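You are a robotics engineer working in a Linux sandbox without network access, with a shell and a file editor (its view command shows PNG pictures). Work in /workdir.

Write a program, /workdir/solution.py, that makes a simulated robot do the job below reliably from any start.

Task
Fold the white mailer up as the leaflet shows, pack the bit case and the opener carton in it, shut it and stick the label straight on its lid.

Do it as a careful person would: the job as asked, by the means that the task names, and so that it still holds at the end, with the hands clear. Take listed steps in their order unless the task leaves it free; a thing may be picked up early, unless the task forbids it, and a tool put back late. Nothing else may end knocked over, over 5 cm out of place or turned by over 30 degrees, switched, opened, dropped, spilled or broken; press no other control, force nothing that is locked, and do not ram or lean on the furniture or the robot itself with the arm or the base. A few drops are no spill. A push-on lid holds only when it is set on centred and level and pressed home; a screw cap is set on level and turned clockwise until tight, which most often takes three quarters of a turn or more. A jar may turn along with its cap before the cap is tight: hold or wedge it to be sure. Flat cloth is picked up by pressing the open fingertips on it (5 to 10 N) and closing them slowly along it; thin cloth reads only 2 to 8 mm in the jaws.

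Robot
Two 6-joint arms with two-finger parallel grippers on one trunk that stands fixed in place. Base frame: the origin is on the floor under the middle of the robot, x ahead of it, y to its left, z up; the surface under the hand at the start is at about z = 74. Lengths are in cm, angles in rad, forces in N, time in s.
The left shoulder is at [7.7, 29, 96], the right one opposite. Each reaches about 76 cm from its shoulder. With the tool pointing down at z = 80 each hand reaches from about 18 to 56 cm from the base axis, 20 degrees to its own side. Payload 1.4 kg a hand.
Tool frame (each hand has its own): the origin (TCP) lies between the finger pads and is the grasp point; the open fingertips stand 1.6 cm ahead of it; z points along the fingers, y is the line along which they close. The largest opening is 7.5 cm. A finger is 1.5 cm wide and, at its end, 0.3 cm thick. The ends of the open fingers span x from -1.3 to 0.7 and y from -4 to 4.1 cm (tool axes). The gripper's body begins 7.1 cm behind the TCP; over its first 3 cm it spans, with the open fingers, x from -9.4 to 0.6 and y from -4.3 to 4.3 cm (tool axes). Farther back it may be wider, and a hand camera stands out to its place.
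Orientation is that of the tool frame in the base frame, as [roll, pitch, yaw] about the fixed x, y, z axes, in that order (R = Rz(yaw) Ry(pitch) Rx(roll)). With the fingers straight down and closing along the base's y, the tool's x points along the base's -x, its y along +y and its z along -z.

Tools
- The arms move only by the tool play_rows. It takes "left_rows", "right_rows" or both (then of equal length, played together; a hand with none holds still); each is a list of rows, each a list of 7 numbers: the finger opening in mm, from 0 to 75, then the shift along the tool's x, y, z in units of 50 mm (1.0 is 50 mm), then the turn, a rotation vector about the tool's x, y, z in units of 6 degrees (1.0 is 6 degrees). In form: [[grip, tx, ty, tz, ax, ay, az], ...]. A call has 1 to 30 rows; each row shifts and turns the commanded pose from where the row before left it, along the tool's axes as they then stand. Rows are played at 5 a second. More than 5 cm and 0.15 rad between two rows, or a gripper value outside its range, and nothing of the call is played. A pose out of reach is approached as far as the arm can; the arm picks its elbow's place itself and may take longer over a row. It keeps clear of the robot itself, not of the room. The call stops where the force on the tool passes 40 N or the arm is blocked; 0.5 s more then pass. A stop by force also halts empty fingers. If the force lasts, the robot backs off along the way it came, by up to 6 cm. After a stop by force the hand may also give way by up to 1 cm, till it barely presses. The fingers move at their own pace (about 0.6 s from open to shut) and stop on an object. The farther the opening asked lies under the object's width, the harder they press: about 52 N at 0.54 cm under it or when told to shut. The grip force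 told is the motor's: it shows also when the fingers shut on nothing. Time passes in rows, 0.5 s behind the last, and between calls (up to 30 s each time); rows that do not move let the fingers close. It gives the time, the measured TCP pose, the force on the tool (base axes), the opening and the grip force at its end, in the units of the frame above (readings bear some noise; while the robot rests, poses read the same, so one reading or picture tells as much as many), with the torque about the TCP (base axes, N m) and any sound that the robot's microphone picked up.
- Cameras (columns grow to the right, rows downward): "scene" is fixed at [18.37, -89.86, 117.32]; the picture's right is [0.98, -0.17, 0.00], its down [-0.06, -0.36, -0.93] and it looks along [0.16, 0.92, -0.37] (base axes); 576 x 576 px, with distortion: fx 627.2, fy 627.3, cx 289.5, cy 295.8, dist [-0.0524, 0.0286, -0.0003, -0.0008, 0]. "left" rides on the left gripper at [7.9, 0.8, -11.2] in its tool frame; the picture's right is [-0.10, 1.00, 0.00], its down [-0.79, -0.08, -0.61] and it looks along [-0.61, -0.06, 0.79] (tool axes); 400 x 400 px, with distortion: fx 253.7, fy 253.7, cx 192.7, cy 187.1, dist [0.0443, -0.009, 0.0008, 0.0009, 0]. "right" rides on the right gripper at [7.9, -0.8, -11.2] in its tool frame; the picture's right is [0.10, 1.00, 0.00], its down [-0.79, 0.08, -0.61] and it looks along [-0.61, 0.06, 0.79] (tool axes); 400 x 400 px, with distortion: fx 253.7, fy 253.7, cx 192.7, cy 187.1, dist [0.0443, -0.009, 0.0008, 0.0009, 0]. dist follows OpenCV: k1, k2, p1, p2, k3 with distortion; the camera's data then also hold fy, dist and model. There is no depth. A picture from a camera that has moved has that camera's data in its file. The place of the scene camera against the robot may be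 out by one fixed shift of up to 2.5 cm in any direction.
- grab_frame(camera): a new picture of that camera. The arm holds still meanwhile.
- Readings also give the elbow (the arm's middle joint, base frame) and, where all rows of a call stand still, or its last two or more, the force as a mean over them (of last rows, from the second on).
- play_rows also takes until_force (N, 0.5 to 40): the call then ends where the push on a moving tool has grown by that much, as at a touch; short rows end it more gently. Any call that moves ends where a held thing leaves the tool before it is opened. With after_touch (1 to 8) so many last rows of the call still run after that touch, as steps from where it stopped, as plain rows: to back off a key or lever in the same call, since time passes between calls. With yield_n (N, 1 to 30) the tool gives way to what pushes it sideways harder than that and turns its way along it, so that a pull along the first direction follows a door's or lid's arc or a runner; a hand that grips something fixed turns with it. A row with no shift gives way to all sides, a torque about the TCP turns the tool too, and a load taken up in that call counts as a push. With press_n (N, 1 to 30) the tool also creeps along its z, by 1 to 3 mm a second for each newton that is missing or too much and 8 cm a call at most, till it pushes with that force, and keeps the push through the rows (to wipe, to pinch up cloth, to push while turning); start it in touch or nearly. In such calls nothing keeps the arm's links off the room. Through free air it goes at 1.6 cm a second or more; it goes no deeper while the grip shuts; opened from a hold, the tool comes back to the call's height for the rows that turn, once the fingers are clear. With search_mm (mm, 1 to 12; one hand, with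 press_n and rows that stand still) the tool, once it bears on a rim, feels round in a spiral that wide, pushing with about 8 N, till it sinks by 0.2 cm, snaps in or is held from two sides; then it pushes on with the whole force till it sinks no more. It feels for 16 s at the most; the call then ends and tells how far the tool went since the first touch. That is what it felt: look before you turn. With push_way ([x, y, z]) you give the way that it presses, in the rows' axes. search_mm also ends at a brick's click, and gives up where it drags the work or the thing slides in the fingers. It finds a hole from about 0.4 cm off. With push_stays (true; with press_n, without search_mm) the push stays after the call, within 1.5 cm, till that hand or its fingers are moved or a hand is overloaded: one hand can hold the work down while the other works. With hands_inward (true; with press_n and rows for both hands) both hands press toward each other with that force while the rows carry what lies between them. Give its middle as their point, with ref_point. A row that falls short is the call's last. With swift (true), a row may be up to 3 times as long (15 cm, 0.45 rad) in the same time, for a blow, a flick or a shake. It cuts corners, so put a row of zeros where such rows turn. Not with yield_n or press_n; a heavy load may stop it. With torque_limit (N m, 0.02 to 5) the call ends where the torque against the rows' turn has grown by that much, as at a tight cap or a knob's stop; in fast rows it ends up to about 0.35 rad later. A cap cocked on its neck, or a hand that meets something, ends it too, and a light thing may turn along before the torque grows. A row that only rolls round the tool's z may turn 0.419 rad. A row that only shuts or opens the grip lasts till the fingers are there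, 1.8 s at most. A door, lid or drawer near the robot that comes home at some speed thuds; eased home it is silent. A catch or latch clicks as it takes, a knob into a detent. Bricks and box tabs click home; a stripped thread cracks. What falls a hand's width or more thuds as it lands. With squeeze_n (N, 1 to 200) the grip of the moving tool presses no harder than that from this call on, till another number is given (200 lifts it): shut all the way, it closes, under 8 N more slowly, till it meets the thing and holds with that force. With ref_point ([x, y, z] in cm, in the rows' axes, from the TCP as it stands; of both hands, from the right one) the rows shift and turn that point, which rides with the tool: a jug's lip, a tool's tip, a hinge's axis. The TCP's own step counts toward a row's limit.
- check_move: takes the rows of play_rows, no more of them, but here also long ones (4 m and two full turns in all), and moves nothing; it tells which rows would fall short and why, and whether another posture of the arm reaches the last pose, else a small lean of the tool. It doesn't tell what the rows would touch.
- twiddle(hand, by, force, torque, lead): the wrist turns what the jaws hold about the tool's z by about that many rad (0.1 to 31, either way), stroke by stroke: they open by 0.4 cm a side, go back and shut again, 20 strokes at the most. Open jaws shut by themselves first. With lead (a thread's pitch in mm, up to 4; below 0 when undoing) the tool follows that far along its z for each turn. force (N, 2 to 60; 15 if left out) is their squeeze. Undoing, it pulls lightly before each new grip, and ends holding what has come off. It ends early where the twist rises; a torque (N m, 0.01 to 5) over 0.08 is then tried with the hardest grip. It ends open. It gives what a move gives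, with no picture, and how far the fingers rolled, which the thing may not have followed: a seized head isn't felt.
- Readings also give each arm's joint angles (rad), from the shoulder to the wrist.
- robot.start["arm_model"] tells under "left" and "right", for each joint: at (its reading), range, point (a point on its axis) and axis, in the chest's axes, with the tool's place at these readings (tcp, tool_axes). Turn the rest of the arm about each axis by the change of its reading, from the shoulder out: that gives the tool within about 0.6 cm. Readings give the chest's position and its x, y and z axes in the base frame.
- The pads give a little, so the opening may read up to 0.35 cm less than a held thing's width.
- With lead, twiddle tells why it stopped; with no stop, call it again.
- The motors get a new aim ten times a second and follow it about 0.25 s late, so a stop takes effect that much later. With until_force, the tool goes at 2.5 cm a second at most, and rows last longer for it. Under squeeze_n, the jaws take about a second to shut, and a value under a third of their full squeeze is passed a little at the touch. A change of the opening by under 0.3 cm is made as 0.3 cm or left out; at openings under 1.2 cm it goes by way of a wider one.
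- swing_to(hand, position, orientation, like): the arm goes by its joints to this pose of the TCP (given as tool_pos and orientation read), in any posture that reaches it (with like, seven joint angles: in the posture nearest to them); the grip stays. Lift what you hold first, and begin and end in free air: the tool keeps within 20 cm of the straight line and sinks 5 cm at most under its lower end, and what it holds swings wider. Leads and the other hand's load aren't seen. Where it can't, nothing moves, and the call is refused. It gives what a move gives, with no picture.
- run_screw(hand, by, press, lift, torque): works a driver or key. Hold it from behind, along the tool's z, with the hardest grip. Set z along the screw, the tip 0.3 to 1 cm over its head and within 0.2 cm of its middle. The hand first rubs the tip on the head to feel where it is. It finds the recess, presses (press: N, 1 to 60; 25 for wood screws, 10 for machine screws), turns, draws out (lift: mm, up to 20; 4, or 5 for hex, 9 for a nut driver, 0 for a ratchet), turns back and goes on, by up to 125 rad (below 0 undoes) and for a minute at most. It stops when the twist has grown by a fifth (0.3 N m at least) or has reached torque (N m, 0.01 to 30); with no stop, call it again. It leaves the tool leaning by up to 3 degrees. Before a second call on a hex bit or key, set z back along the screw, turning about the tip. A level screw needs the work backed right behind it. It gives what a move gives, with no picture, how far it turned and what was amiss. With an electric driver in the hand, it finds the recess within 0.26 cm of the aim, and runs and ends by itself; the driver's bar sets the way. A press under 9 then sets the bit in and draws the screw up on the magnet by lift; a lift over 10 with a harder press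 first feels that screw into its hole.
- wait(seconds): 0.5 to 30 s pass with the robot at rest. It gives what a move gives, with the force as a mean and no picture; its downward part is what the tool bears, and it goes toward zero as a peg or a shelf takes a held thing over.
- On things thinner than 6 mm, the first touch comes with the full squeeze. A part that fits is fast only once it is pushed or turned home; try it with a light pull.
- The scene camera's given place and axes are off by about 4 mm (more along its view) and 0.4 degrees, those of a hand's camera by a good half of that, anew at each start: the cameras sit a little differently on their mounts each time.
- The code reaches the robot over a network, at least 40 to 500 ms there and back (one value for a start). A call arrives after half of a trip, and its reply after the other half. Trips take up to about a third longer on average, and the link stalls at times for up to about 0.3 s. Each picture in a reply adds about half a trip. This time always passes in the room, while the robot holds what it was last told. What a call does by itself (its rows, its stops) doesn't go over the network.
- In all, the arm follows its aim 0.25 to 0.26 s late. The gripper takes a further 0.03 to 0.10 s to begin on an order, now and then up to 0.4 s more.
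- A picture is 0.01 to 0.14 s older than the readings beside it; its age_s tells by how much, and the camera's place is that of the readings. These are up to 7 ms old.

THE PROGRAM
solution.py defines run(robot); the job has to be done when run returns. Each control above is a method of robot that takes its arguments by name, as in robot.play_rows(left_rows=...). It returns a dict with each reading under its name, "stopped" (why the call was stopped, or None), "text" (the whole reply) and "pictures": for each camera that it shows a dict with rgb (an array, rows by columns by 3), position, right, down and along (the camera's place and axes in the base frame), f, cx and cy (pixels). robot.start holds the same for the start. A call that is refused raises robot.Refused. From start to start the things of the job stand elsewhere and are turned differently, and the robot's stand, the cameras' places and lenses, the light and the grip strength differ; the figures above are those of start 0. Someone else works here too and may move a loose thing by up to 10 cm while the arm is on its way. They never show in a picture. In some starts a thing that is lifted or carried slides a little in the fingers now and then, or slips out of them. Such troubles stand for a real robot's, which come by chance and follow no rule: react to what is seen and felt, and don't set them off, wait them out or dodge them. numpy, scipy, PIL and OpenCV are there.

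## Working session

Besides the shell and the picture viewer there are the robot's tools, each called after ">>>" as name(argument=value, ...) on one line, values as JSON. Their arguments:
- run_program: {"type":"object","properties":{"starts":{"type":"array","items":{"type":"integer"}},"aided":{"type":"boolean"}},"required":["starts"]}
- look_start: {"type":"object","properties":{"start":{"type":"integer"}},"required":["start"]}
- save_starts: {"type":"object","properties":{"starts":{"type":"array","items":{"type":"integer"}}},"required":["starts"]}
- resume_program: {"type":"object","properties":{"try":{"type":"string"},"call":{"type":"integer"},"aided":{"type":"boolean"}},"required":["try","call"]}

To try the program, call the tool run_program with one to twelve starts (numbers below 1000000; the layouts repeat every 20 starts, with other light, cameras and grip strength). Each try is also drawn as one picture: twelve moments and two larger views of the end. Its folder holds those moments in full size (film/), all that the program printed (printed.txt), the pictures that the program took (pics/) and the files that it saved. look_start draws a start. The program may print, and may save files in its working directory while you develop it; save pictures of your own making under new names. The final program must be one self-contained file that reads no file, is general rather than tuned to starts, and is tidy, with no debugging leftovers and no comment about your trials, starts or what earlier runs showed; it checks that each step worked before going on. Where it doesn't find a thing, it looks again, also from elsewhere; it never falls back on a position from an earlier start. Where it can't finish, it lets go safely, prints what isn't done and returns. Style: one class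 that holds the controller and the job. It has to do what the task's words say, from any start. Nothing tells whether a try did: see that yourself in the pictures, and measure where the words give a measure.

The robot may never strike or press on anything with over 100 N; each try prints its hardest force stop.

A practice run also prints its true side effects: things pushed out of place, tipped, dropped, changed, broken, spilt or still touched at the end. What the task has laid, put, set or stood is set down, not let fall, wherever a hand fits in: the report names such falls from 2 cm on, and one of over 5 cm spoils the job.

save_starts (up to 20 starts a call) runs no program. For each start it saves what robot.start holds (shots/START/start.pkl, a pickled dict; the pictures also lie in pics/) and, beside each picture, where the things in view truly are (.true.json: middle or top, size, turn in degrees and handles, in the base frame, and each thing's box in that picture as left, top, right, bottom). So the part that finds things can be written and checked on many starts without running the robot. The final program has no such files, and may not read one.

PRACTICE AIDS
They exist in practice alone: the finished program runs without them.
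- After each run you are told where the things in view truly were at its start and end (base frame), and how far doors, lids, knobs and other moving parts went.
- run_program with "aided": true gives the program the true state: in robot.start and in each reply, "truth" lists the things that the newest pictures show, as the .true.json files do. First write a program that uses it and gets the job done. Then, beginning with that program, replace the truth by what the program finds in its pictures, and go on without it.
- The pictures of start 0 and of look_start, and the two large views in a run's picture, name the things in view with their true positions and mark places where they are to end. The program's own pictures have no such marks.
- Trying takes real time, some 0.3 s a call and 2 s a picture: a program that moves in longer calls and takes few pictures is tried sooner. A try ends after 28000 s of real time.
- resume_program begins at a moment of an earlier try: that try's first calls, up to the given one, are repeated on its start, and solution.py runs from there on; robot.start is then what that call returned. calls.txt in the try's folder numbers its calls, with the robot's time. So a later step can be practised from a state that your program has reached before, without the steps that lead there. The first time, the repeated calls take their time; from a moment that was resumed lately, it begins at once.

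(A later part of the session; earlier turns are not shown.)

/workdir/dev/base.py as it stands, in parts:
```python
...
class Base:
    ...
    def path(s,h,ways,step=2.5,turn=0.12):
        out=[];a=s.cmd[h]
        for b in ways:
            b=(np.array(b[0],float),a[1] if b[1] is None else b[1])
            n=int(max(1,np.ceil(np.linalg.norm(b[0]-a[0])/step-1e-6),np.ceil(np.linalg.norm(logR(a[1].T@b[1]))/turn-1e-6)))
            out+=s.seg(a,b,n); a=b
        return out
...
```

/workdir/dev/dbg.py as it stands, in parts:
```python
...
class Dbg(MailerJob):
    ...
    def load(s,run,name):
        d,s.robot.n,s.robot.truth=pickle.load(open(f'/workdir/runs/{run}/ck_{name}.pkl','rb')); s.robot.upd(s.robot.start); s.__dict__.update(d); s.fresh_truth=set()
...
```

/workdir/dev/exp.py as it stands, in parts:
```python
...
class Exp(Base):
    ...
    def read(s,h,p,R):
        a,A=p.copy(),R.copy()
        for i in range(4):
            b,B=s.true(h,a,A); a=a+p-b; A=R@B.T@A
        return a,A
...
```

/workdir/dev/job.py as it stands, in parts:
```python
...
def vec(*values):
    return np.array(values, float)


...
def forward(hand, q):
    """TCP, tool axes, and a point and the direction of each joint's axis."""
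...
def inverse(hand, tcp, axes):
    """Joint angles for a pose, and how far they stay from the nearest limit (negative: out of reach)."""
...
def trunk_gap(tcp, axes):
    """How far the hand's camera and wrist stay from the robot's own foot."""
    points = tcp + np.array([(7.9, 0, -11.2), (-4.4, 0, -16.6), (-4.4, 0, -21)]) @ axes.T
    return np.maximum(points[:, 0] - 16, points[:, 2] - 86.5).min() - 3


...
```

```bash
cd /workdir && sed -n 286,473p src/4_steps.py
```

```text
            roll = np.interp(angle if turned is None else turned, [110, 150], [0, -15])
            return ear_point(hand, 'front', angle, 90), sided(hand, ORIGIN, -75, 50, roll)[1]

        side = SIDE[hand]
        self.fly(hand, *[sided(hand, point, 0, 5, -58) for point in ((9, 20, 9), (11, 15, 2.4), (10.8, 11.6, 2.2))],
                 grip=0, step=2.5)
        self.go(hand, *[back(angle) for angle in np.linspace(-30, 158, 11)], step=1.2)
        self.wait(4)
        self.go(hand, *[back(angle, 100) for angle in (130, 105, 80, 60)], shifted(back(60, 100), y=4 * side, z=3),
                step=1.5, free=True)
        self.go(hand, sided(hand, (-3, 20, 11), -30, 30, -25), shifted(front(-58), -2, 4 * side, 3),
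                shifted(front(-58), x=-1), free=True)
        self.go(hand, *[front(angle) for angle in np.linspace(-40, 158, 11)], step=1.2)
        self.wait(4)
        self.go(hand, *[front(angle, 0) for angle in (130, 105, 80, 60)], shifted(front(60), y=4 * side, z=4),
                step=1.5, free=True)
        self.folds.update({f'{hand} front ear': 85, f'{hand} back ear': 87})

    def raise_flap(self, hand):
        """The other hand lifts the box for a moment, so that a finger gets under the long side flap."""
        holder, flap = OTHER[hand], [f'{hand} {name}' for name in ('outer', 'top', 'inner')]
        if holder == RIGHT:
            up = front_pinch(80, 6), front_pinch(62), shifted(front_pinch(62), z=3.5)
            down = front_pinch(64), front_pinch(90, 15)
        else:
            up, down = (side_pinch(LEFT), side_pinch(LEFT, 6.5)), (side_pinch(LEFT), side_pinch(LEFT, force=15))
        self.fly(hand, flap_push(hand, 24, 9, -30), flap_push(hand, 25, 3, -40), flap_push(hand, 24.8, 1, -42),
                 grip=0, step=2.5)
        creased = sum(self.folds[name] for name in flap) > 45
        self.go(holder, *up)
        self.go(hand, flap_push(hand, 15 if creased else 20.6, 0.9, -50), step=1)
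        self.go(holder, *down, step=1)
        if not creased:
            self.go(hand, flap_push(hand, 20.2, 2, -50), step=1.2)
            self.folds.update(dict.fromkeys(flap, 6))
            self.look()
            self.expect(sum(self.folds[name] for name in flap) > 7, 'the finger did not get under the side flap')
            self.go(hand, *[flap_push(hand, *place) for place in (
                (19.9, 3.6, -50), (18.2, 2.3, -52), (16.2, 1.1, -54), (15.7, 2.1, -54, 5))], step=0.8)
        self.expect(self.holds(holder, most=1.3), 'the mailer slipped from the fingers')

    def roll_flap(self, hand):
        """One finger stands the flap's outer wall up while the other rolls the rest over the ears and down inside."""
        self.go(hand, flap_push(hand, 14.6, 2.9, -54, 12), flap_push(hand, 12.9, 4.2, -55, 20), step=0.8)
        for place in ((12.4, 4.6, -55, 24, 20), (11.9, 4.9, -55, 27, 38), (11.4, 5.1, -55, 30, 56)):
            self.go(hand, flap_push(hand, *place), grip=place[-1], step=0.7)
        self.go(hand, *[flap_push(hand, y, z, roll, 33, 60) for y, z, roll in (
            (10.7, 5.1, -45), (10.1, 4.9, -33), (9.8, 4.5, -23))], grip=60, step=0.7)
        for inner, outer in (((4, 5.8), (9.8, 4.3)), ((4.6, 4.2), (9.7, 3.7)), ((5.2, 3.2), (9.8, 3.3)),
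                             ((6, 2.4), (9.8, 2.8)), ((6.8, 2.3), (9.8, 2.6))):
            way, grip = astride(hand, inner, outer)
            self.go(hand, way, grip=grip, step=0.5)
        self.go(hand, side_pinch(hand, 2.4, y=8.6, roll=5), grip=0)
        self.go(hand, side_pinch(hand, 2.4), step=0.15)
        self.expect(self.holds(hand, 0.7, 1.3), f'the {hand} side flap did not roll over')

    def guide_wall(self, hand):
        """Close the fingers to just the double wall's thickness, which puts its tabs over their slots."""
        for grip in (9.5, 9.5, 9.2, 9.8, 9.5):
            self.set_grip(13, hand)
            self.go(hand, palm_press(hand, 1.4), step=0.3)
            self.set_grip(grip, hand)
            if self.opening(hand) < 0.975 and self.reading[f'{hand}_finger_force'] < 12:
                return

    def seat_tabs(self, hand):
        """Guide the double wall between the fingers and press on its top till both its tabs click into the floor."""
        offset = 0.8 * (self.tip(hand)[0][1] - self.aim(hand)[0][1])
        self.box[:2] = to_base(self.box, offset * EY)[:2]
        self.set_grip(13, hand)
        self.go(hand, blend(side_pinch(hand, 3.4), palm_press(hand, 2.6), 0.5), palm_press(hand, 2.4), step=0.7)
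        for _ in range(4):
            if self.clicks >= 2:
                break
            self.guide_wall(hand)
            with contextlib.suppress(RuntimeError):
                for step in range(2, 16):
                    self.go(hand, palm_press(hand, 1.4 - 0.08 * step, 2.2 * step), step=0.15)
                    if self.clicks >= 2 or np.linalg.norm(self.reading[f'{hand}_contact_force']) > 33:
                        break
            self.go(hand, palm_press(hand, 1.6))
        self.set_grip(13, hand)
        self.set_grip(35, hand)
        self.go(hand, side_pinch(hand, 10.5), free=True)
        if self.clicks >= 2:
            self.note_side(hand, 90, 81, 98, 89, 89)

    def note_side(self, hand, *angles):
        names = (f'{hand} {name}' for name in ('outer', 'top', 'inner', 'front ear', 'back ear'))
        self.folds.update(zip(names, angles), front=89)

    def side_locked(self, hand):
        return min(self.folds[f'{hand} outer'], self.folds[f'{hand} inner']) > 80

    def fold_side(self, hand):
        ears = {f'{hand} {wall} ear': (-40, 0, 45, 85) for wall in ('front', 'back')}
        if not self.side_locked(hand):
            (self.hold_by_front if hand == LEFT else self.hold_by_side)()
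            self.withdraw(hand)
            self.look()
            if min(self.folds[ear] for ear in ears) < 65:
                self.fold_ears(hand)
                self.withdraw(hand)
                self.look(ears)
                self.expect(min(self.folds[ear] for ear in ears) > 55, f'the {hand} ears spring back')
            self.clicks = 0
            self.raise_flap(hand)
            self.note_side(hand, 50, 38, 70, 85, 85)
            self.roll_flap(hand)
            self.seat_tabs(hand)
            self.withdraw(hand)
            self.look(side_doubts(hand))
        self.expect(self.side_locked(hand), f'the {hand} side wall does not lock')

    def hold_by_front(self):
        """The right hand, pinching the front wall, puts the box in its first place and holds it down."""
        if not self.holds(RIGHT):
            self.take_front_wall()
        self.go(RIGHT, front_pinch(92, 1))
        self.box = FIRST_PLACE + (1, 0, 0)
        self.go(RIGHT, front_pinch(92, 1), front_pinch(92, 15), step=1)

    def hold_by_side(self, target=SECOND_PLACE):
        """The left hand, pinching the side wall, takes the box to the target frame and holds it down."""
        if not self.holds(LEFT, 0.6, 1.3):
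            self.fly(LEFT, side_pinch(LEFT, 11), side_pinch(LEFT, 8), grip=35)
            self.go(LEFT, side_pinch(LEFT))
            self.pinch(LEFT, 'the side wall', 0.6, 1.3)
        if self.holds(RIGHT):
            self.go(RIGHT, front_pinch(90), grip=30)
            self.go(RIGHT, front_pinch(90, radius=9), (vec(-8, -16, 14), tool(45, 20)), free=True)
        elif target[1] < self.box[1]:
            self.fly(RIGHT, sided(RIGHT, *PARKED), frame=target)
        self.go(LEFT, side_pinch(LEFT, 3.6))
        self.box = target.copy()
        self.go(LEFT, side_pinch(LEFT, 3.6), side_pinch(LEFT), side_pinch(LEFT, force=12), step=2)
        self.expect(self.holds(LEFT, 0.6, 1.3), 'the side wall slipped from the fingers')

    # ------------------------------------------------------------ tuck flap, packing, wings, shutting

    def crease_tuck(self):
        self.withdraw(RIGHT, to=PARKED)
        self.hold_by_side(TUCK_PLACE)
        self.withdraw(RIGHT)
        self.look()
        back, lid = self.lid_angles()
        self.fly(RIGHT, tuck_pinch(back, lid, 32, 4, -16), tuck_pinch(back, lid, 32, y=-11), grip=75, step=2.5)
        self.go(RIGHT, tuck_pinch(back, lid, 32), step=1.5)
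        self.pinch(RIGHT, 'the tuck flap')
        self.go(RIGHT, *[tuck_pinch(back, lid + (47 - lid) * part, 32 + 78 * part) for part in np.linspace(0.1, 1, 10)])
        self.wait(3)
        self.go(RIGHT, *[tuck_pinch(back, 47 + (lid - 47) * part, 110 - 48 * part) for part in np.linspace(0.2, 1, 5)])
        self.set_grip(30, RIGHT)
        self.go(RIGHT, tuck_pinch(back, lid, 62, 5, -12), free=True)
        self.folds['tuck'] = 58
        self.withdraw(RIGHT)
        self.look({'tuck': (0, 20, 40, 60)})
        self.expect(self.folds['tuck'] > 45, 'the tuck flap springs back')

    def stand_box(self):
        """Leave the box standing in its last place, with both hands free to look at it."""
        self.withdraw(*[hand for hand in HANDS if not self.holds(hand, most=1.3)])
        if not self.holds(LEFT, most=1.3):
            self.look()
        if self.holds(LEFT, most=1.3) or (np.abs(self.box - LAST_PLACE) > (2.5, 3.5, 10)).any():
            self.hold_by_side(LAST_PLACE)
            self.go(LEFT, side_pinch(LEFT))
            self.set_grip(35, LEFT)
            self.go(LEFT, side_pinch(LEFT, 11), free=True)
            self.withdraw(*HANDS)
            self.look()

    def packing_place(self):
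        return vec(*to_base(self.box, 0.3 * EX)[:2], self.box[2] - 90)

    def pack(self, name):
        self.stand_box()
        self.withdraw(RIGHT, to=PARKED)
        if np.linalg.norm(self.items[name][:2] - self.box[:2]) > 7:
            axes, place = self.pick(name, self.packing_place())
            beside = to_frame(place, to_base(self.box, (-2, 20.5, 3.7))), axes
            self.carry([*self.swing(LEFT, beside, place), shifted(beside, z=6), (9.7 * EZ, axes)], place)
            self.set_down(place, LEVELS[name])
        else:
            self.fly(LEFT, (12 * EZ, tool(-90, 0)), grip=75)
        seen = spot(self.shoot(LEFT), name, LEVELS[name])
        self.go(LEFT, shifted(self.aim(LEFT), x=-1, y=18), step=4, free=True)
        if not seen or np.linalg.norm(seen[0][:2] - self.box[:2]) > 5:
```

```bash
cd /workdir && cat src/1_geometry.py
```

```text
"""Fold a roll-end mailer, pack it, shut it and label it, with two arms.

Lengths are in cm and angles in degrees; joint angles and rotation vectors are in rad.
A frame is (x, y, yaw) on the table top. The box frame lies under the middle of the mailer's floor,
with X towards the lid and Y to the left.
A way is a fingertip pose: (position, tool axes) or (position, tool axes, force to exert).
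"""
import contextlib
import itertools

import cv2
import numpy as np
from scipy.ndimage import map_coordinates
from scipy.optimize import least_squares
from scipy.spatial.transform import Rotation

LEFT, RIGHT = HANDS = ('left', 'right')
SIDE = {LEFT: 1, RIGHT: -1}
OTHER = {LEFT: RIGHT, RIGHT: LEFT}
TABLE = 74.0
ORIGIN = np.zeros(3)
EX, EY, EZ = np.eye(3)


# ---------------------------------------------------------------- rotations and frames

def vec(*values):
    return np.array(values, float)


def sin(angle):
    return np.sin(np.radians(angle))


def cos(angle):
    return np.cos(np.radians(angle))


def rotation(vector):
    return cv2.Rodrigues(np.array(vector, float))[0]


def rotation_vector(matrix):
    return Rotation.from_matrix(matrix).as_rotvec()


def rot_x(angle):
    return rotation(EX * np.radians(angle))


def rot_y(angle):
    return rotation(EY * np.radians(angle))


def rot_z(angle):
    return rotation(EZ * np.radians(angle))


def wrap(angle, period=360):
    return (angle + period / 2) % period - period / 2


def to_base(frame, points):
    return np.asarray(points, float) @ rot_z(frame[2]).T + (frame[0], frame[1], TABLE)


def to_frame(frame, points):
    return (np.asarray(points, float) - (frame[0], frame[1], TABLE)) @ rot_z(frame[2])


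def way_to_base(frame, way):
    turn = rot_z(frame[2])
    return to_base(frame, way[0]), turn @ way[1], turn @ (way[2] if len(way) > 2 else ORIGIN)


def blend(a, b, part):
    """The pose, with its force if it has one, that lies the given part of the way from a to b."""
    axes = a[1] @ rotation(part * rotation_vector(a[1].T @ b[1]))
    return (a[0] + part * (b[0] - a[0]), axes, *(f + part * (g - f) for f, g in zip(a[2:], b[2:])))


def gap(a, b):
    """Distance and turn (rad) between two poses."""
    return np.linalg.norm(b[0] - a[0]), np.linalg.norm(rotation_vector(a[1].T @ b[1]))


# ---------------------------------------------------------------- the arms

DOWN = np.diag([-1.0, 1.0, -1.0])
TIP = vec(0, 0, 1.6)
WRIST_TO_TCP = vec(4.405, 0, 16.63)
JOINT_RANGE = np.array([[-2.583, 3.019], [-1.536, 2.059], [0.035, 3.054],
                        [-1.536, 1.536], [0.035, 3.107], [-2.059, 2.059]])
JOINT_STIFFNESS = vec(200, 300, 250, 30, 15, 15)    # N m / rad
LINK_MASS = vec(1.4, 1.0, 0.45, 0.4, 0.6)           # kg
JOINT_SAG = vec(0, 0.0007, 0.0006, 0.009, 0.014, 0.002)     # rad / N m, unseen by the motors
# The shift by which an arm makes up for the zero errors of its three wrist joints: fixed part, then per rad.
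WRIST_TRIM = np.array([[0.5, 23, -4.6, -0.6], [-0.4, 0.6, -13.2, 4], [0.1, -3.4, 1.1, 0.6]])
# Spread of an arm's errors: joint zeros, camera shift and turn, sag per N m, base shift and turn.
ERROR_SPREAD = np.r_[np.radians([0.5, 0.5, 0.5, 3.5, 2, 2.5]), [0.2] * 3, [0.003] * 3,
                     [0.0005] * 3, [0.004] * 3, [0.35] * 3, [0.006] * 3]


def shoulder(hand):
    return vec(6, 30 * SIDE[hand], 96)


def forward(hand, q):
    """TCP, tool axes, and a point and the direction of each joint's axis."""
    side = SIDE[hand]
    swing = rotation(-side * q[0] * EZ)
    upper = swing @ rotation(q[1] * EY)
    lower = swing @ rotation((q[1] + q[2] - np.pi / 2) * EY)
    link = swing @ rotation((q[1] + q[2] + q[3] - np.pi) * EY)
    wrist = link @ rotation(side * (q[4] - np.pi / 2) * EX)
    axes = wrist @ rotation(side * q[5] * EZ) @ DOWN
    points = np.cumsum([shoulder(hand), 2 * swing[:, 0], 26.4 * upper[:, 2], lower @ (24.5, 0, 6),
                        -7.4 * link[:, 2], ORIGIN], axis=0)
    directions = np.array([-side * EZ, *[swing[:, 1]] * 3, side * link[:, 0], side * wrist[:, 2]])
    return points[5] + axes @ WRIST_TO_TCP, axes, points, directions


def inverse(hand, tcp, axes):
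    """Joint angles for a pose, and how far they stay from the nearest limit (negative: out of reach)."""
    side = SIDE[hand]
    wrist = tcp - axes @ WRIST_TO_TCP - shoulder(hand)
    swing = np.arctan2(wrist[1], wrist[0])
    m = rotation(-swing * EZ) @ axes @ DOWN
    pitch = np.arctan2(m[0, 2], m[2, 2])
    out = np.hypot(wrist[0], wrist[1]) - 2 + 7.4 * np.sin(pitch)
    up = wrist[2] + 7.4 * np.cos(pitch)
    upper, lower = 26.4, np.hypot(24.5, 6)
    stretch = (out ** 2 + up ** 2 - upper ** 2 - lower ** 2) / (2 * upper * lower)
    bend = np.arccos(np.clip(stretch, -1, 1))
    lift = np.arctan2(out, up) - np.arctan2(lower * np.sin(bend), upper + lower * np.cos(bend))
    elbow = bend - np.arctan2(24.5, 6) + np.pi / 2
    q = vec(-side * swing, lift, elbow, pitch - lift - elbow + np.pi,
            np.pi / 2 - side * np.arcsin(np.clip(m[1, 2], -1, 1)), side * np.arctan2(m[1, 0], m[1, 1]))
    slack = min((q - JOINT_RANGE[:, 0]).min(), (JOINT_RANGE[:, 1] - q).min(), bend - 0.25 - max(stretch - 1, 0))
    return q, slack


def trunk_gap(tcp, axes):
    """How far the hand's camera and wrist stay from the robot's own foot."""
    points = tcp + np.array([(7.9, 0, -11.2), (-4.4, 0, -16.6), (-4.4, 0, -21)]) @ axes.T
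    return np.maximum(points[:, 0] - 16, points[:, 2] - 86.5).min() - 3


def gravity_torques(hand, q):
    _, axes, points, directions = forward(hand, q)
    centres = np.vstack([(points[1:4] + points[2:5]) / 2, points[4] + [axes @ (0, 0, 2), axes @ (0.5, 0, 9)]])
    levers = np.cross(centres[None] - points[:, None], -0.0981 * EZ)
    carried = np.arange(1, 6)[None] >= np.arange(6)[:, None]
    return (np.einsum('jlk,jk->jl', levers, directions) * carried) @ LINK_MASS


def true_pose(hand, q, torques, errors):
    """Where the TCP really is at these joint readings."""
    tcp, axes, points, _ = forward(hand, q + errors[:6] + (JOINT_SAG + errors[12:18]) * torques)
    trim = WRIST_TRIM @ np.r_[1, errors[3:6]] * (1, SIDE[hand], 1)
    stretch = (points[3] - points[1]) / 51.7
    tcp = tcp - stretch * 0.027 * trim[0] ** 2 / max(1 - stretch @ stretch, 0.05)    # the trim fails at full reach
    pivot, lean = vec(35, 0, TABLE), rotation(errors[21:24] + (0.0065 * SIDE[hand], -0.017, 0))
    return lean @ (tcp - pivot) + pivot + trim + errors[18:21], lean @ axes


# ---------------------------------------------------------------- the mailer

CARD = 0.26
FLOOR_X, WALL, LID = 5.4, 6.32, 10.43
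LID_TOP = WALL + CARD / 2
SIZES = {'bit case': vec(10, 4.8, 1.9), 'opener carton': vec(12.8, 4.2, 1.8), 'label': vec(8, 5.8, 0)}
LEVELS = {'bit case': CARD, 'opener carton': CARD + SIZES['bit case'][2]}    # the carton lies on the case
LABEL_HEIGHT = 7.5
LABEL_PLACE = vec(0, -1.75, LID_TOP)


def mailer_panels():
    """For each panel of the flat blank: its parent, a point and the direction of its crease, its outline."""
    def whole(half):
        return np.array(half + [(x, -y) for x, y in half[::-1]])

    panels = {
        'floor': (None, None, None, whole([(-5.4, 9.33), (5.4, 9.33)])),
        'front': ('floor', vec(-5.4, 0, 0), EY, whole([(-11.6, 9), (-5.4, 9)])),
        'back': ('floor', vec(5.4, 0, 0), -EY, whole([(5.4, 9), (11.72, 9)])),
        'lid': ('back', vec(11.72, 0, 0), -EY, whole([(11.72, 8.15), (22.15, 8.15)])),
        'tuck': ('lid', vec(22.15, 0, 0), -EY,
                 whole([(22.15, 7.75), (25.6, 7.75), (26.7, 7.45), (27.55, 6.6), (27.85, 5.5)]))}
    flaps = {
        'front ear': ('front', [(-11.45, 9), (-11.35, 11.3), (-9.95, 13.75), (-6.1, 13.75), (-5.75, 13.4),
                                (-5.75, 9)]),
        'back ear': ('back', [(5.75, 9), (5.75, 13.4), (6.1, 13.75), (9.95, 13.75), (11.4, 11.4), (11.55, 9)]),
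        'wing': ('lid', [(12.05, 8.15), (12.05, 9), (12.35, 9.9), (13.1, 11), (14.4, 12.2), (16.5, 13.5),
                         (19.6, 13.5), (21.55, 8.15)]),
        'outer': ('floor', [(-5.55, 9.33), (-5.55, 15.65), (5.55, 15.65), (5.55, 9.33)]),
        'top': ('{} outer', [(-5.2, 15.65), (-5.2, 16.32), (5.2, 16.32), (5.2, 15.65)]),
        'inner': ('{} top', [(-5.2, 16.32), (-4.85, 22.25), (4.85, 22.25), (5.2, 16.32)])}
    for hand, side in SIDE.items():
        for name, (parent, outline) in flaps.items():
            panels[f'{hand} {name}'] = (parent.format(hand), vec(0, side * outline[0][1], 0), side * EX,
                                        np.array(outline)[::side] * (1, side))
    return panels


PANELS = mailer_panels()


def panel_poses(folds):
    """For each panel, the turn and shift that take it from the flat blank to the given folds."""
    poses = {'floor': (np.eye(3), ORIGIN)}
    for name, (parent, point, direction, _) in PANELS.items():
        if parent:
            turn, shift = poses[parent]
            fold, crease = rotation(direction * np.radians(folds.get(name, 0))), point + EZ * CARD / 2
            poses[name] = turn @ fold, turn @ (crease - fold @ crease) + shift
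    return poses


# ---------------------------------------------------------------- ways round the mailer

def tool(yaw=0, pitch=0, roll=0):
    """Fingers down, then rolled towards +y, pitched towards +x and turned about the vertical."""
    return rot_z(yaw) @ rot_y(-pitch) @ rot_x(roll) @ DOWN


def sided(hand, point, yaw=0, pitch=0, roll=0):
    """A way that is given for the left hand, mirrored if it is for the right."""
    side = SIDE[hand]
    return vec(*point) * (1, side, 1), tool(side * yaw, pitch, side * roll)


def shifted(way, x=0, y=0, z=0):
    return (way[0] + vec(x, y, z), *way[1:])


def pushing(way, force):
    return way[0], way[1], -force * EZ


def by_finger(way, finger, grip):
    """The way that puts the inner face of one finger (+1 or -1 along the tool's y) at this way's point."""
    return (way[0] - way[1][:, 1] * finger * grip / 20, *way[1:])


def slope(angle):
    """Direction that rises from +X by this angle; slope(angle + 90) is a panel's inside."""
    return vec(cos(angle), 0, sin(angle))


def lid_crease(back):
    return vec(FLOOR_X, 0, CARD / 2) + WALL * slope(back)


def wing_reach(wing):
    """The y to which a fingertip on the table fits under the left wing, when that stands at this angle."""
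    return 8.15 + max(0.55 / np.tan(np.radians(max(wing, 14))), 1)


def lid_lift(angle, grip=75, wing=None):
    """The left hand's lower finger under the lid, or its wing if given; the lid rises in line with the back wall."""
    radius, y, pitch, tilt = (np.interp(angle, [0, 15, 30, 45, 60, 75], values) for values in (
        [11.6, 11.5, 11.5, 11.8, 12.3, 12.5], [7, 7, 7, 6.8, 6.6, 6.5],
        [112, 105, 92, 78, 60, 45], [-22, -18, -14, -10, -4, 0]))
    if wing is not None:
        radius, y, tilt = 11.6, wing_reach(wing), -22
    point = vec(FLOOR_X, y, CARD / 2) + radius * slope(angle)
    return by_finger((point, rot_y(90 - angle) @ tool(-90, pitch) @ rot_x(tilt)), 1, grip)


def lid_pinch(back, lid, force=0):
    """The left hand's pinch on the lid; both angles are taken from the table."""
    return pushing((lid_crease(back) + 6.2 * slope(lid) + 6.5 * EY, rot_y(90 - lid) @ tool(-90, 45)), force)


def back_push(angle, force=0, off=0.5):
    """The right fingertips on the outside of the back wall."""
    point = vec(FLOOR_X, -2.5, CARD / 2) + 5.2 * slope(angle) - off * slope(angle + 90)
    return point, tool(90, 22, 12) if off < 2 else tool(80, 30, 10), force * vec(-0.25, 0, -0.97)


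def front_push(angle, force=0, radius=5.0):
    """The right fingertips on the outside of the front wall."""
    point = vec(-FLOOR_X, -5.5, CARD / 2) + radius * slope(180 - angle) + 0.5 * slope(270 - angle)
    axes = tool(90, np.interp(angle, [25, 110], [25, 32]), np.interp(angle, [25, 80, 150], [-36, -20, -10]))
    return point, axes, force * vec(0.28, 0, -0.96)


def front_pinch(angle, force=0, radius=3.2, pitch=35, y=-4.5):
    """The right hand's pinch on the front wall."""
    point = vec(-FLOOR_X, y, CARD / 2) + radius * slope(180 - angle)
    return pushing((point, rot_y(angle - 90) @ tool(90, pitch)), force)


def side_pinch(hand, z=3.0, force=0, y=9.0, roll=0):
    """A pinch from above on the hand's own double side wall."""
    return pushing((vec(-1, SIDE[hand] * y, z), rot_x(SIDE[hand] * roll) @ tool(0, 33)), force)


def ear_point(hand, wall, angle, upright):
    """A point just outside the end of an ear of the 'front' or 'back' wall."""
    ear = f'{hand} {wall} ear'
    turn, shift = panel_poses({wall: upright, ear: angle})[ear]
    return turn @ (7.4 if wall == 'back' else -7.4, SIDE[hand] * 12.6, -0.6) + shift


def flap_push(hand, y, z, roll, pitch=0, grip=0):
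    """The finger farther from the box under or against the long side flap."""
    side = SIDE[hand]
    return by_finger((vec(-1, side * y, z), rot_x(side * roll) @ tool(0, pitch)), side, grip)


def palm_press(hand, z, force=0):
    """The fingers slant down on both sides of the side wall, so that the palm between them meets its top."""
    return pushing((vec(3, SIDE[hand] * 9, z), tool(0, 44)), force)


def astride(hand, inner, outer):
    """The way and the grip that put the fingertips at these (y, z) on both sides of a side wall."""
    span, middle = np.subtract(outer, inner), np.add(inner, outer) / 2
    roll = np.degrees(np.arctan2(span[1], span[0]))
    return side_pinch(hand, middle[1], y=middle[0], roll=roll), 10 * np.hypot(*span)


def tuck_pinch(back, lid, tuck, radius=2.2, y=-3.5):
    """The right hand's pinch on the tuck flap."""
    point = lid_crease(back) + LID * slope(lid) + radius * slope(lid + tuck) + y * EY
    return point, rot_y(90 - lid - tuck) @ tool(90, 46)


def wing_pinch(hand, back, lid, wing, depth=1.8, aside=0, along=5.3):
    """A pinch on the hand's own lid wing."""
    side = SIDE[hand]
    point = lid_crease(back) + along * slope(lid) + depth * sin(wing) * slope(lid + 90)
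    point[1] = side * (8.15 + aside + depth * cos(wing))
    return point, rot_y(-lid) @ rot_x(side * (wing - 90)) @ tool(0, -3)


def wing_clamp(hand, back, lid, y, over, grip=None):
    """The way and the grip with one finger behind the lid and one on its wing, `over` above the lid."""
    side, skew = SIDE[hand], np.interp(lid, [80, 115], [12, 0])
    if grip is None:
        grip = 10 * ((8.15 - y) * sin(skew) + (over + 0.2) * cos(skew))
    finger = lid_crease(back) + 4.8 * slope(lid) + over * slope(lid + 90) + side * y * EY
    across = cos(skew) * slope(lid + 90) - side * sin(skew) * EY
    return (finger - grip / 20 * across, rot_y(90 - lid) @ rot_z(side * skew) @ tool(-90 * side, 73)), grip


def lid_push(back, lid, force=0, off=0.6):
    """The left fingertips on the outside of the lid."""
    point = lid_crease(back) + 8 * slope(lid) - off * slope(lid + 90) + 1.2 * EY
    return pushing((point, tool(-90, 45)), force)


def tuck_push(back, lid, tuck, radius=3.8):
    """The right fingertips on the outside of the tuck flap."""
    angle = lid + tuck
    off = np.interp(angle, [180, 250], [0.6, 0.45])
    point = lid_crease(back) + LID * slope(lid) + radius * slope(angle) - off * slope(angle + 90) - 1.2 * EY
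    return point, rot_y(-np.interp(angle, [190, 240], [0, 15])) @ tool(90, 45)


def lid_touch(hand, x, y=0, z=0, force=0):
    """The fingertips on the shut lid, this far from the middle of the label's place."""
    return pushing((LABEL_PLACE + (x, y, z + 0.4), tool(-90 * SIDE[hand], 46)), force)


def label_axes(droop, skew):
    """Fingers along +X, closing up and down, then turned by skew and pointed down by droop."""
    return rot_y(droop) @ rot_z(skew) @ np.array([EY, EZ, EX]).T


def label_way(droop, hold, height):
    """The way, this high over the lid, that puts the label's far end in its place; hold is the grip's frame on it."""
    end = SIZES['label'][0] / 2
    x = end - np.sqrt((end - hold[0]) ** 2 - min(height, (end - hold[0]) * sin(droop)) ** 2)
    return LABEL_PLACE + (x, hold[1], height), label_axes(droop, hold[2])
```

```bash
cd /workdir && grep -h "out of reach" runs/12[0-4]_start*/log.txt | awk '{print $3}' | sort | uniq -c | sort -rn | head -30; grep -c "out of reach" runs/12[3-4]_start*/log.txt
```

```text
     19 raise_front_wall:1398
     13 back_out:1031
      7 fold
      5 slide:1243
      5 review:1891
      5 raise_front_wall:1400
      4 take_lid:1326
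      4 slide:1258
      4 slide:1212
      4 lay_label:1813
      4 back_out:1016
      3 square_blank:1847
      3 look_flat:1092
      3 look_flat:1077
      3 look_flat:1052
      3 lay_label:1814
      2 raise_lid:1271
      2 raise_front_wall:1383
      2 raise_front_wall:1352
      2 lay_label:1726
      2 lay_label:1725
      1 take_lid:1327
      1 square_blank:1757
      1 raise_front_wall:1399
      1 measure_hold:1792
runs/123_start20/log.txt:4
runs/123_start21/log.txt:8
runs/123_start22/log.txt:0
runs/123_start23/log.txt:2
runs/123_start24/log.txt:0
runs/123_start25/log.txt:0
runs/123_start26/log.txt:0
runs/123_start27/log.txt:0
runs/123_start28/log.txt:0
runs/123_start29/log.txt:0
runs/124_start30/log.txt:0
runs/124_start32/log.txt:1
runs/124_start33/log.txt:6
runs/124_start34/log.txt:8
runs/124_start35/log.txt:0
runs/124_start37/log.txt:3
runs/124_start39/log.txt:0
runs/124_start40/log.txt:5
runs/124_start43/log.txt:36
runs/124_start46/log.txt:14
runs/124_start47/log.txt:0
runs/124_start51/log.txt:0
```

```bash
cd /workdir/tmp && cat > body.py <<'E'
import sys; sys.path.insert(0,'/workdir/dev')
import pickle,glob,re,numpy as np
from job import *
np.set_printoptions(suppress=True,precision=1,linewidth=220)
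for d in sorted(glob.glob('/workdir/runs/12[0134]_start*')):
    try: tr=pickle.load(open(d+'/trace.pkl','rb'))
    except Exception: continue
    log=open(d+'/log.txt').read().split('\n')
    body={int(l.split()[0]) for l in log if "robot's body" in l and l[0].isdigit()}
    first=True
    for t in tr:
        r=t['reading']; w=t['where']
        sc=w.startswith('raise_front_wall') and first
        if sc or (t['n'] in body and not (t['n']-1 in body)):
            if sc: first=False
            h='right'
            tcp=vec(*r[h+'_tool_pos']); ax=Rotation.from_euler('xyz',r[h+'_orientation']).as_matrix()
            pts=tcp+np.array([(7.9,0,-11.2),(-4.4,0,-16.6),(-4.4,0,-21)])@ax.T
            q=inverse(h,tcp,ax)[0]; P=forward(h,q)[2]
            print(d[-11:],t['n'],w[:16],'BODY' if t['n'] in body else '    ',t['box'],'gap %.1f'%trunk_gap(tcp,ax),pts[0],pts[1],pts[2],P[3],np.degrees(q).round())
E
python3 body.py
```

```text
120_start10 128 raise_front_wall      [39.1  4.2 10.8] gap 1.1 [ 27.4 -15.7  83.5] [18.2 -9.  90.6] [ 15.8 -11.5  93.3] [ 15.2 -14.   95.2] [ 60.  25. 157. -53. 100. -59.]
120_start13 168 raise_front_wall BODY [39.2  3.1  8.4] gap 5.0 [ 25.3 -16.5  86.5] [17.3 -9.2 94.5] [ 14.8 -11.7  97.2] [ 14.5 -14.3  99.2] [ 62.  11. 157. -39. 103. -51.]
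120_start14 43 look_flat:1052 BODY [ 28.   -1.  -25.9] gap 9.9 [ 12.9 -28.7  99.4] [ 18.7 -21.1 108.9] [ 17.5 -22.2 113. ] [ 16.5 -22.7 115.8] [ 35. -33. 142.  49.  87. -15.]
120_start14 49 slide:1212 BODY [ 27.9  -1.2 -25.9] gap 9.8 [ 12.8 -28.7  99.3] [ 18.7 -21.2 108.8] [ 17.5 -22.3 112.9] [ 16.5 -22.8 115.7] [ 35. -33. 142.  49.  87. -15.]
120_start14 95 square_blank:175 BODY [28.   0.  -3.9] gap 8.5 [ 13.3 -30.8  98. ] [ 15.5 -25.  110. ] [ 13.  -26.7 113.2] [ 11.  -27.4 115.4] [ 28. -54. 149.  42.  87. -21.]
120_start14 140 raise_lid:1271 BODY [28.   0.  -3.9] gap 1.3 [ 20.3 -25.5  83.4] [ 21.9 -20.5  95.8] [ 21.7 -23.5  98.9] [ 18.9 -22.3 102.3] [ 31.  -5. 161.  -5.  55. -41.]
120_start14 179 raise_front_wall      [39.2  3.8  7.8] gap 0.6 [ 25.5 -16.5  82.3] [17.8 -8.8 90.1] [ 15.3 -11.1  92.9] [ 15.1 -13.7  95. ] [ 61.  26. 156. -51. 104. -50.]
/120_start9 181 raise_front_wall      [39.6  2.9  8. ] gap 1.1 [ 26.1 -16.9  83.2] [17.9 -9.2 90.6] [ 15.4 -11.5  93.3] [ 15.1 -14.1  95.4] [ 60.  24. 157. -51. 104. -53.]
123_start21 73 look_flat:1077 BODY [ 26.3  -4.1 -26. ] gap 10.6 [ 10.7 -32.  100.1] [ 16.1 -24.5 109.8] [ 14.8 -25.7 113.9] [ 13.6 -25.9 116.7] [ 28. -45. 144.  58.  84. -22.]
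123_start21 79 slide:1243 BODY [ 26.3  -4.2 -26. ] gap 10.5 [ 10.7 -31.9 100. ] [ 16.  -24.4 109.8] [ 14.8 -25.6 113.8] [ 13.6 -25.8 116.6] [ 29. -45. 144.  58.  84. -22.]
123_start21 225 raise_front_wall      [39.9  2.9  7.9] gap 0.9 [ 26.5 -17.2  82.9] [18.2 -9.8 90.4] [ 15.7 -12.2  93.2] [ 15.2 -14.7  95.2] [ 59.  25. 158. -54. 102. -55.]
123_start22 157 raise_front_wall      [40.4  2.9  8.2] gap 0.7 [ 28.3 -17.2  83.8] [19.5 -9.3 90.2] [ 17.  -11.4  93.1] [ 16.5 -13.9  95.2] [ 57.  26. 155. -48. 103. -61.]
123_start23 141 raise_front_wall BODY [39.8  2.7  7.9] gap 4.6 [ 25.8 -16.5  86.1] [17.5 -9.7 94.1] [ 15.1 -12.3  96.7] [ 14.6 -14.9  98.6] [ 60.  12. 159. -43. 101. -52.]
123_start24 136 raise_front_wall      [39.7  3.4  8.4] gap 0.5 [ 27.6 -17.2  82.7] [19.5 -9.2 90. ] [ 17.  -11.4  92.9] [ 16.5 -13.8  95. ] [ 57.  27. 155. -49. 102. -56.]
123_start25 163 raise_front_wall      [40.   2.8  8.1] gap 0.9 [ 27.5 -17.3  82.8] [19.2 -9.9 90.4] [ 16.8 -12.3  93.2] [ 16.1 -14.6  95.2] [ 57.  25. 157. -51.  99. -57.]
123_start27 171 raise_front_wall      [40.1  2.9  8.1] gap 1.0 [ 27.  -16.5  83.5] [18.4 -8.9 90.5] [ 15.8 -11.2  93.2] [ 15.5 -13.8  95.2] [ 60.  25. 156. -52. 104. -57.]
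123_start28 181 raise_front_wall      [40.1  2.6  7.6] gap 1.2 [ 26.7 -17.4  82.9] [ 18.5 -10.2  90.7] [ 16.1 -12.7  93.5] [ 15.4 -15.   95.5] [ 58.  24. 158. -52.  99. -55.]
123_start29 162 raise_front_wall      [39.9  2.7  7.8] gap 1.0 [ 26.5 -17.   83.1] [18.3 -9.3 90.5] [ 15.8 -11.6  93.2] [ 15.4 -14.2  95.3] [ 59.  25. 157. -52. 104. -54.]
124_start30 140 raise_front_wall      [39.7  3.2  8.5] gap 1.1 [ 27.5 -16.3  83.4] [18.6 -9.3 90.6] [ 16.1 -11.8  93.3] [ 15.5 -14.3  95.2] [ 59.  25. 157. -53. 100. -58.]
124_start32 143 raise_front_wall      [39.4  3.8  8.7] gap 0.8 [ 27.3 -16.6  83.4] [18.6 -9.1 90.3] [ 16.1 -11.4  93.2] [ 15.7 -13.8  95.3] [ 59.  25. 156. -49. 102. -58.]
124_start33 185 raise_front_wall BODY [39.6  3.1  8.2] gap 3.1 [ 25.2 -16.1  85. ] [16.8 -8.9 92.6] [ 14.2 -11.3  95.1] [ 14.1 -14.1  97.1] [ 63.  18. 158. -49. 106. -52.]
124_start34 64 look_flat:1092 BODY [ 27.8  -1.1 -26. ] gap 10.9 [ 12.3 -28.8 100.4] [ 18.  -21.3 109.9] [ 16.9 -22.3 114. ] [ 15.9 -22.8 116.8] [ 36. -35. 140.  53.  88. -14.]
124_start34 70 slide:1258 BODY [ 27.8  -1.1 -26. ] gap 10.9 [ 12.2 -28.8 100.4] [ 18.1 -21.3 109.9] [ 16.9 -22.3 114. ] [ 15.9 -22.8 116.8] [ 36. -35. 141.  53.  88. -14.]
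124_start34 116 square_blank:184 BODY [28.   0.  -3.3] gap 8.7 [ 13.1 -30.8  98.2] [ 15.4 -25.1 110.2] [ 12.9 -26.7 113.4] [ 11.  -27.4 115.6] [ 28. -54. 148.  43.  87. -21.]
124_start34 194 raise_front_wall      [39.3  3.8  9.3] gap 0.8 [ 26.  -17.   82.5] [18.1 -9.4 90.3] [ 15.7 -11.7  93.1] [ 15.3 -14.2  95.2] [ 60.  25. 157. -51. 102. -52.]
124_start35 155 raise_front_wall      [39.8  2.7  7.1] gap 0.8 [ 26.4 -17.6  82.8] [18.6 -9.6 90.3] [ 16.1 -11.8  93.1] [ 15.7 -14.3  95.2] [ 58.  25. 157. -50. 104. -53.]
124_start37 90 square_blank:184 BODY [28.9 -0.1 -3.2] gap 9.1 [ 13.  -30.4  98.6] [ 14.5 -24.7 110.6] [ 11.8 -26.3 113.7] [ 10.  -27.5 115.8] [ 32. -56. 148.  42.  91. -19.]
124_start37 168 raise_front_wall BODY [39.1  3.9  9.2] gap 3.0 [ 25.  -16.   84.8] [16.8 -8.7 92.5] [ 14.2 -11.1  95.1] [ 14.2 -13.9  97. ] [ 63.  18. 157. -48. 107. -50.]
124_start39 187 raise_front_wall      [39.9  2.7  8.3] gap 1.3 [ 27.5 -16.8  84. ] [18.4 -9.6 90.8] [ 15.9 -12.   93.5] [ 15.4 -14.5  95.5] [ 59.  24. 157. -52. 102. -59.]
124_start40 82 square_blank:184 BODY [28.6 -0.4  1. ] gap 9.2 [ 12.9 -30.8  98.7] [ 14.1 -25.2 110.9] [ 11.4 -26.9 113.9] [  9.5 -27.9 116. ] [ 31. -58. 148.  43.  89. -20.]
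124_start40 159 raise_front_wall BODY [39.4  3.2  9. ] gap 4.8 [ 25.5 -16.5  86.3] [17.3 -9.4 94.3] [ 14.8 -12.   96.9] [ 14.4 -14.6  98.8] [ 61.  12. 158. -42. 103. -52.]
124_start43 130 raise_front_wall BODY [39.4  3.9 10.3] gap 5.1 [ 26.4 -16.   86.5] [17.8 -9.5 94.6] [ 15.5 -12.2  97.3] [ 14.9 -14.6  99.1] [ 60.  11. 158. -41.  98. -54.]
124_start43 133 raise_front_wall BODY [39.4  3.9 10.3] gap 4.9 [ 26.4 -16.   86.3] [17.8 -9.5 94.4] [ 15.6 -12.2  97.1] [ 14.9 -14.6  99. ] [ 60.  11. 158. -41.  98. -54.]
124_start43 149 raise_front_wall BODY [37.8  3.9 16.2] gap 6.1 [ 27.3 -17.4  87.3] [ 18.3 -11.8  95.6] [ 16.4 -14.7  98.3] [ 15.  -16.7 100.2] [ 56.   4. 161. -37.  90. -60.]
124_start43 153 raise_front_wall BODY [37.8  3.9 16.2] gap 5.9 [ 27.2 -17.4  87.1] [ 18.2 -11.9  95.4] [ 16.3 -14.7  98.1] [ 14.9 -16.7 100. ] [ 56.   5. 161. -38.  90. -59.]
124_start43 167 raise_front_wall BODY [36.6  4.3 23.2] gap 6.1 [ 28.9 -17.9  87.5] [ 19.2 -13.4  95.6] [ 17.6 -16.5  98.3] [ 15.5 -17.9 100.2] [ 52.   3. 162. -37.  81. -67.]
124_start43 171 raise_front_wall BODY [36.6  4.3 23.2] gap 6.0 [ 28.9 -17.9  87.4] [ 19.1 -13.4  95.5] [ 17.5 -16.5  98.3] [ 15.5 -18.  100.2] [ 52.   3. 162. -37.  81. -67.]
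124_start43 185 raise_front_wall BODY [34.6  4.3 29.4] gap 6.5 [ 29.8 -18.7  87.9] [ 19.6 -15.2  96. ] [ 18.3 -18.5  98.7] [ 15.8 -19.4 100.8] [ 47.  -1. 164. -33.  74. -74.]
124_start43 189 raise_front_wall BODY [34.6  4.3 29.4] gap 6.3 [ 29.7 -18.7  87.8] [ 19.5 -15.3  95.8] [ 18.3 -18.5  98.6] [ 15.7 -19.4 100.6] [ 47.  -1. 164. -33.  74. -74.]
124_start43 203 raise_front_wall BODY [32.9  3.9 36.8] gap 6.5 [ 31.2 -19.4  88.1] [ 20.6 -17.2  96. ] [ 19.7 -20.5  98.8] [ 16.6 -20.7 101.2] [ 41.  -4. 164. -27.  64. -85.]
124_start43 207 raise_front_wall BODY [32.9  3.9 36.8] gap 6.5 [ 31.2 -19.4  88.1] [ 20.6 -17.2  96. ] [ 19.7 -20.5  98.8] [ 16.6 -20.7 101.2] [ 41.  -4. 164. -27.  64. -85.]
124_start43 214 review:1891 BODY [32.9  3.9 36.8] gap 20.2 [ 44.  -24.4  99.3] [ 38.9 -17.7 109.7] [ 38.8 -20.  113.5] [ 37.2 -18.3 117. ] [ 20.  14. 100.  52.  61. -90.]
124_start43 220 take_lid:1326 BODY [31.3  4.2 44.9] gap 24.4 [ 46.8 -25.4  97.7] [ 43.4 -17.7 108.2] [ 43.7 -19.8 112.1] [ 42.7 -18.  115.6] [ 18.  26.  87.  61.  62. -88.]
124_start46 140 raise_front_wall      [40.6  3.3  0.2] gap 1.4 [ 24.  -14.5  83.3] [16.9 -6.  90.9] [14.1 -8.  93.6] [ 14.6 -11.   95.8] [ 66.  25. 151. -45. 114. -44.]
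124_start46 150 back_out:1031 BODY [40.6  3.3  0.2] gap 2.5 [ 23.  -15.2  84.3] [15.9 -6.8 92. ] [13.  -8.8 94.7] [ 13.7 -11.9  97. ] [ 67.  20. 154. -42. 115. -43.]
124_start47 171 raise_front_wall      [40.1  2.7  8.8] gap 0.8 [ 27.1 -16.9  83.5] [18.4 -9.3 90.3] [ 15.8 -11.7  93.1] [ 15.4 -14.3  95.1] [ 59.  26. 157. -53. 103. -58.]
124_start51 140 raise_front_wall      [40.   2.9  6.9] gap 1.3 [ 25.4 -16.7  83.3] [17.4 -9.1 90.8] [ 14.7 -11.4  93.5] [ 14.6 -14.1  95.5] [ 62.  24. 158. -53. 106. -51.]
```

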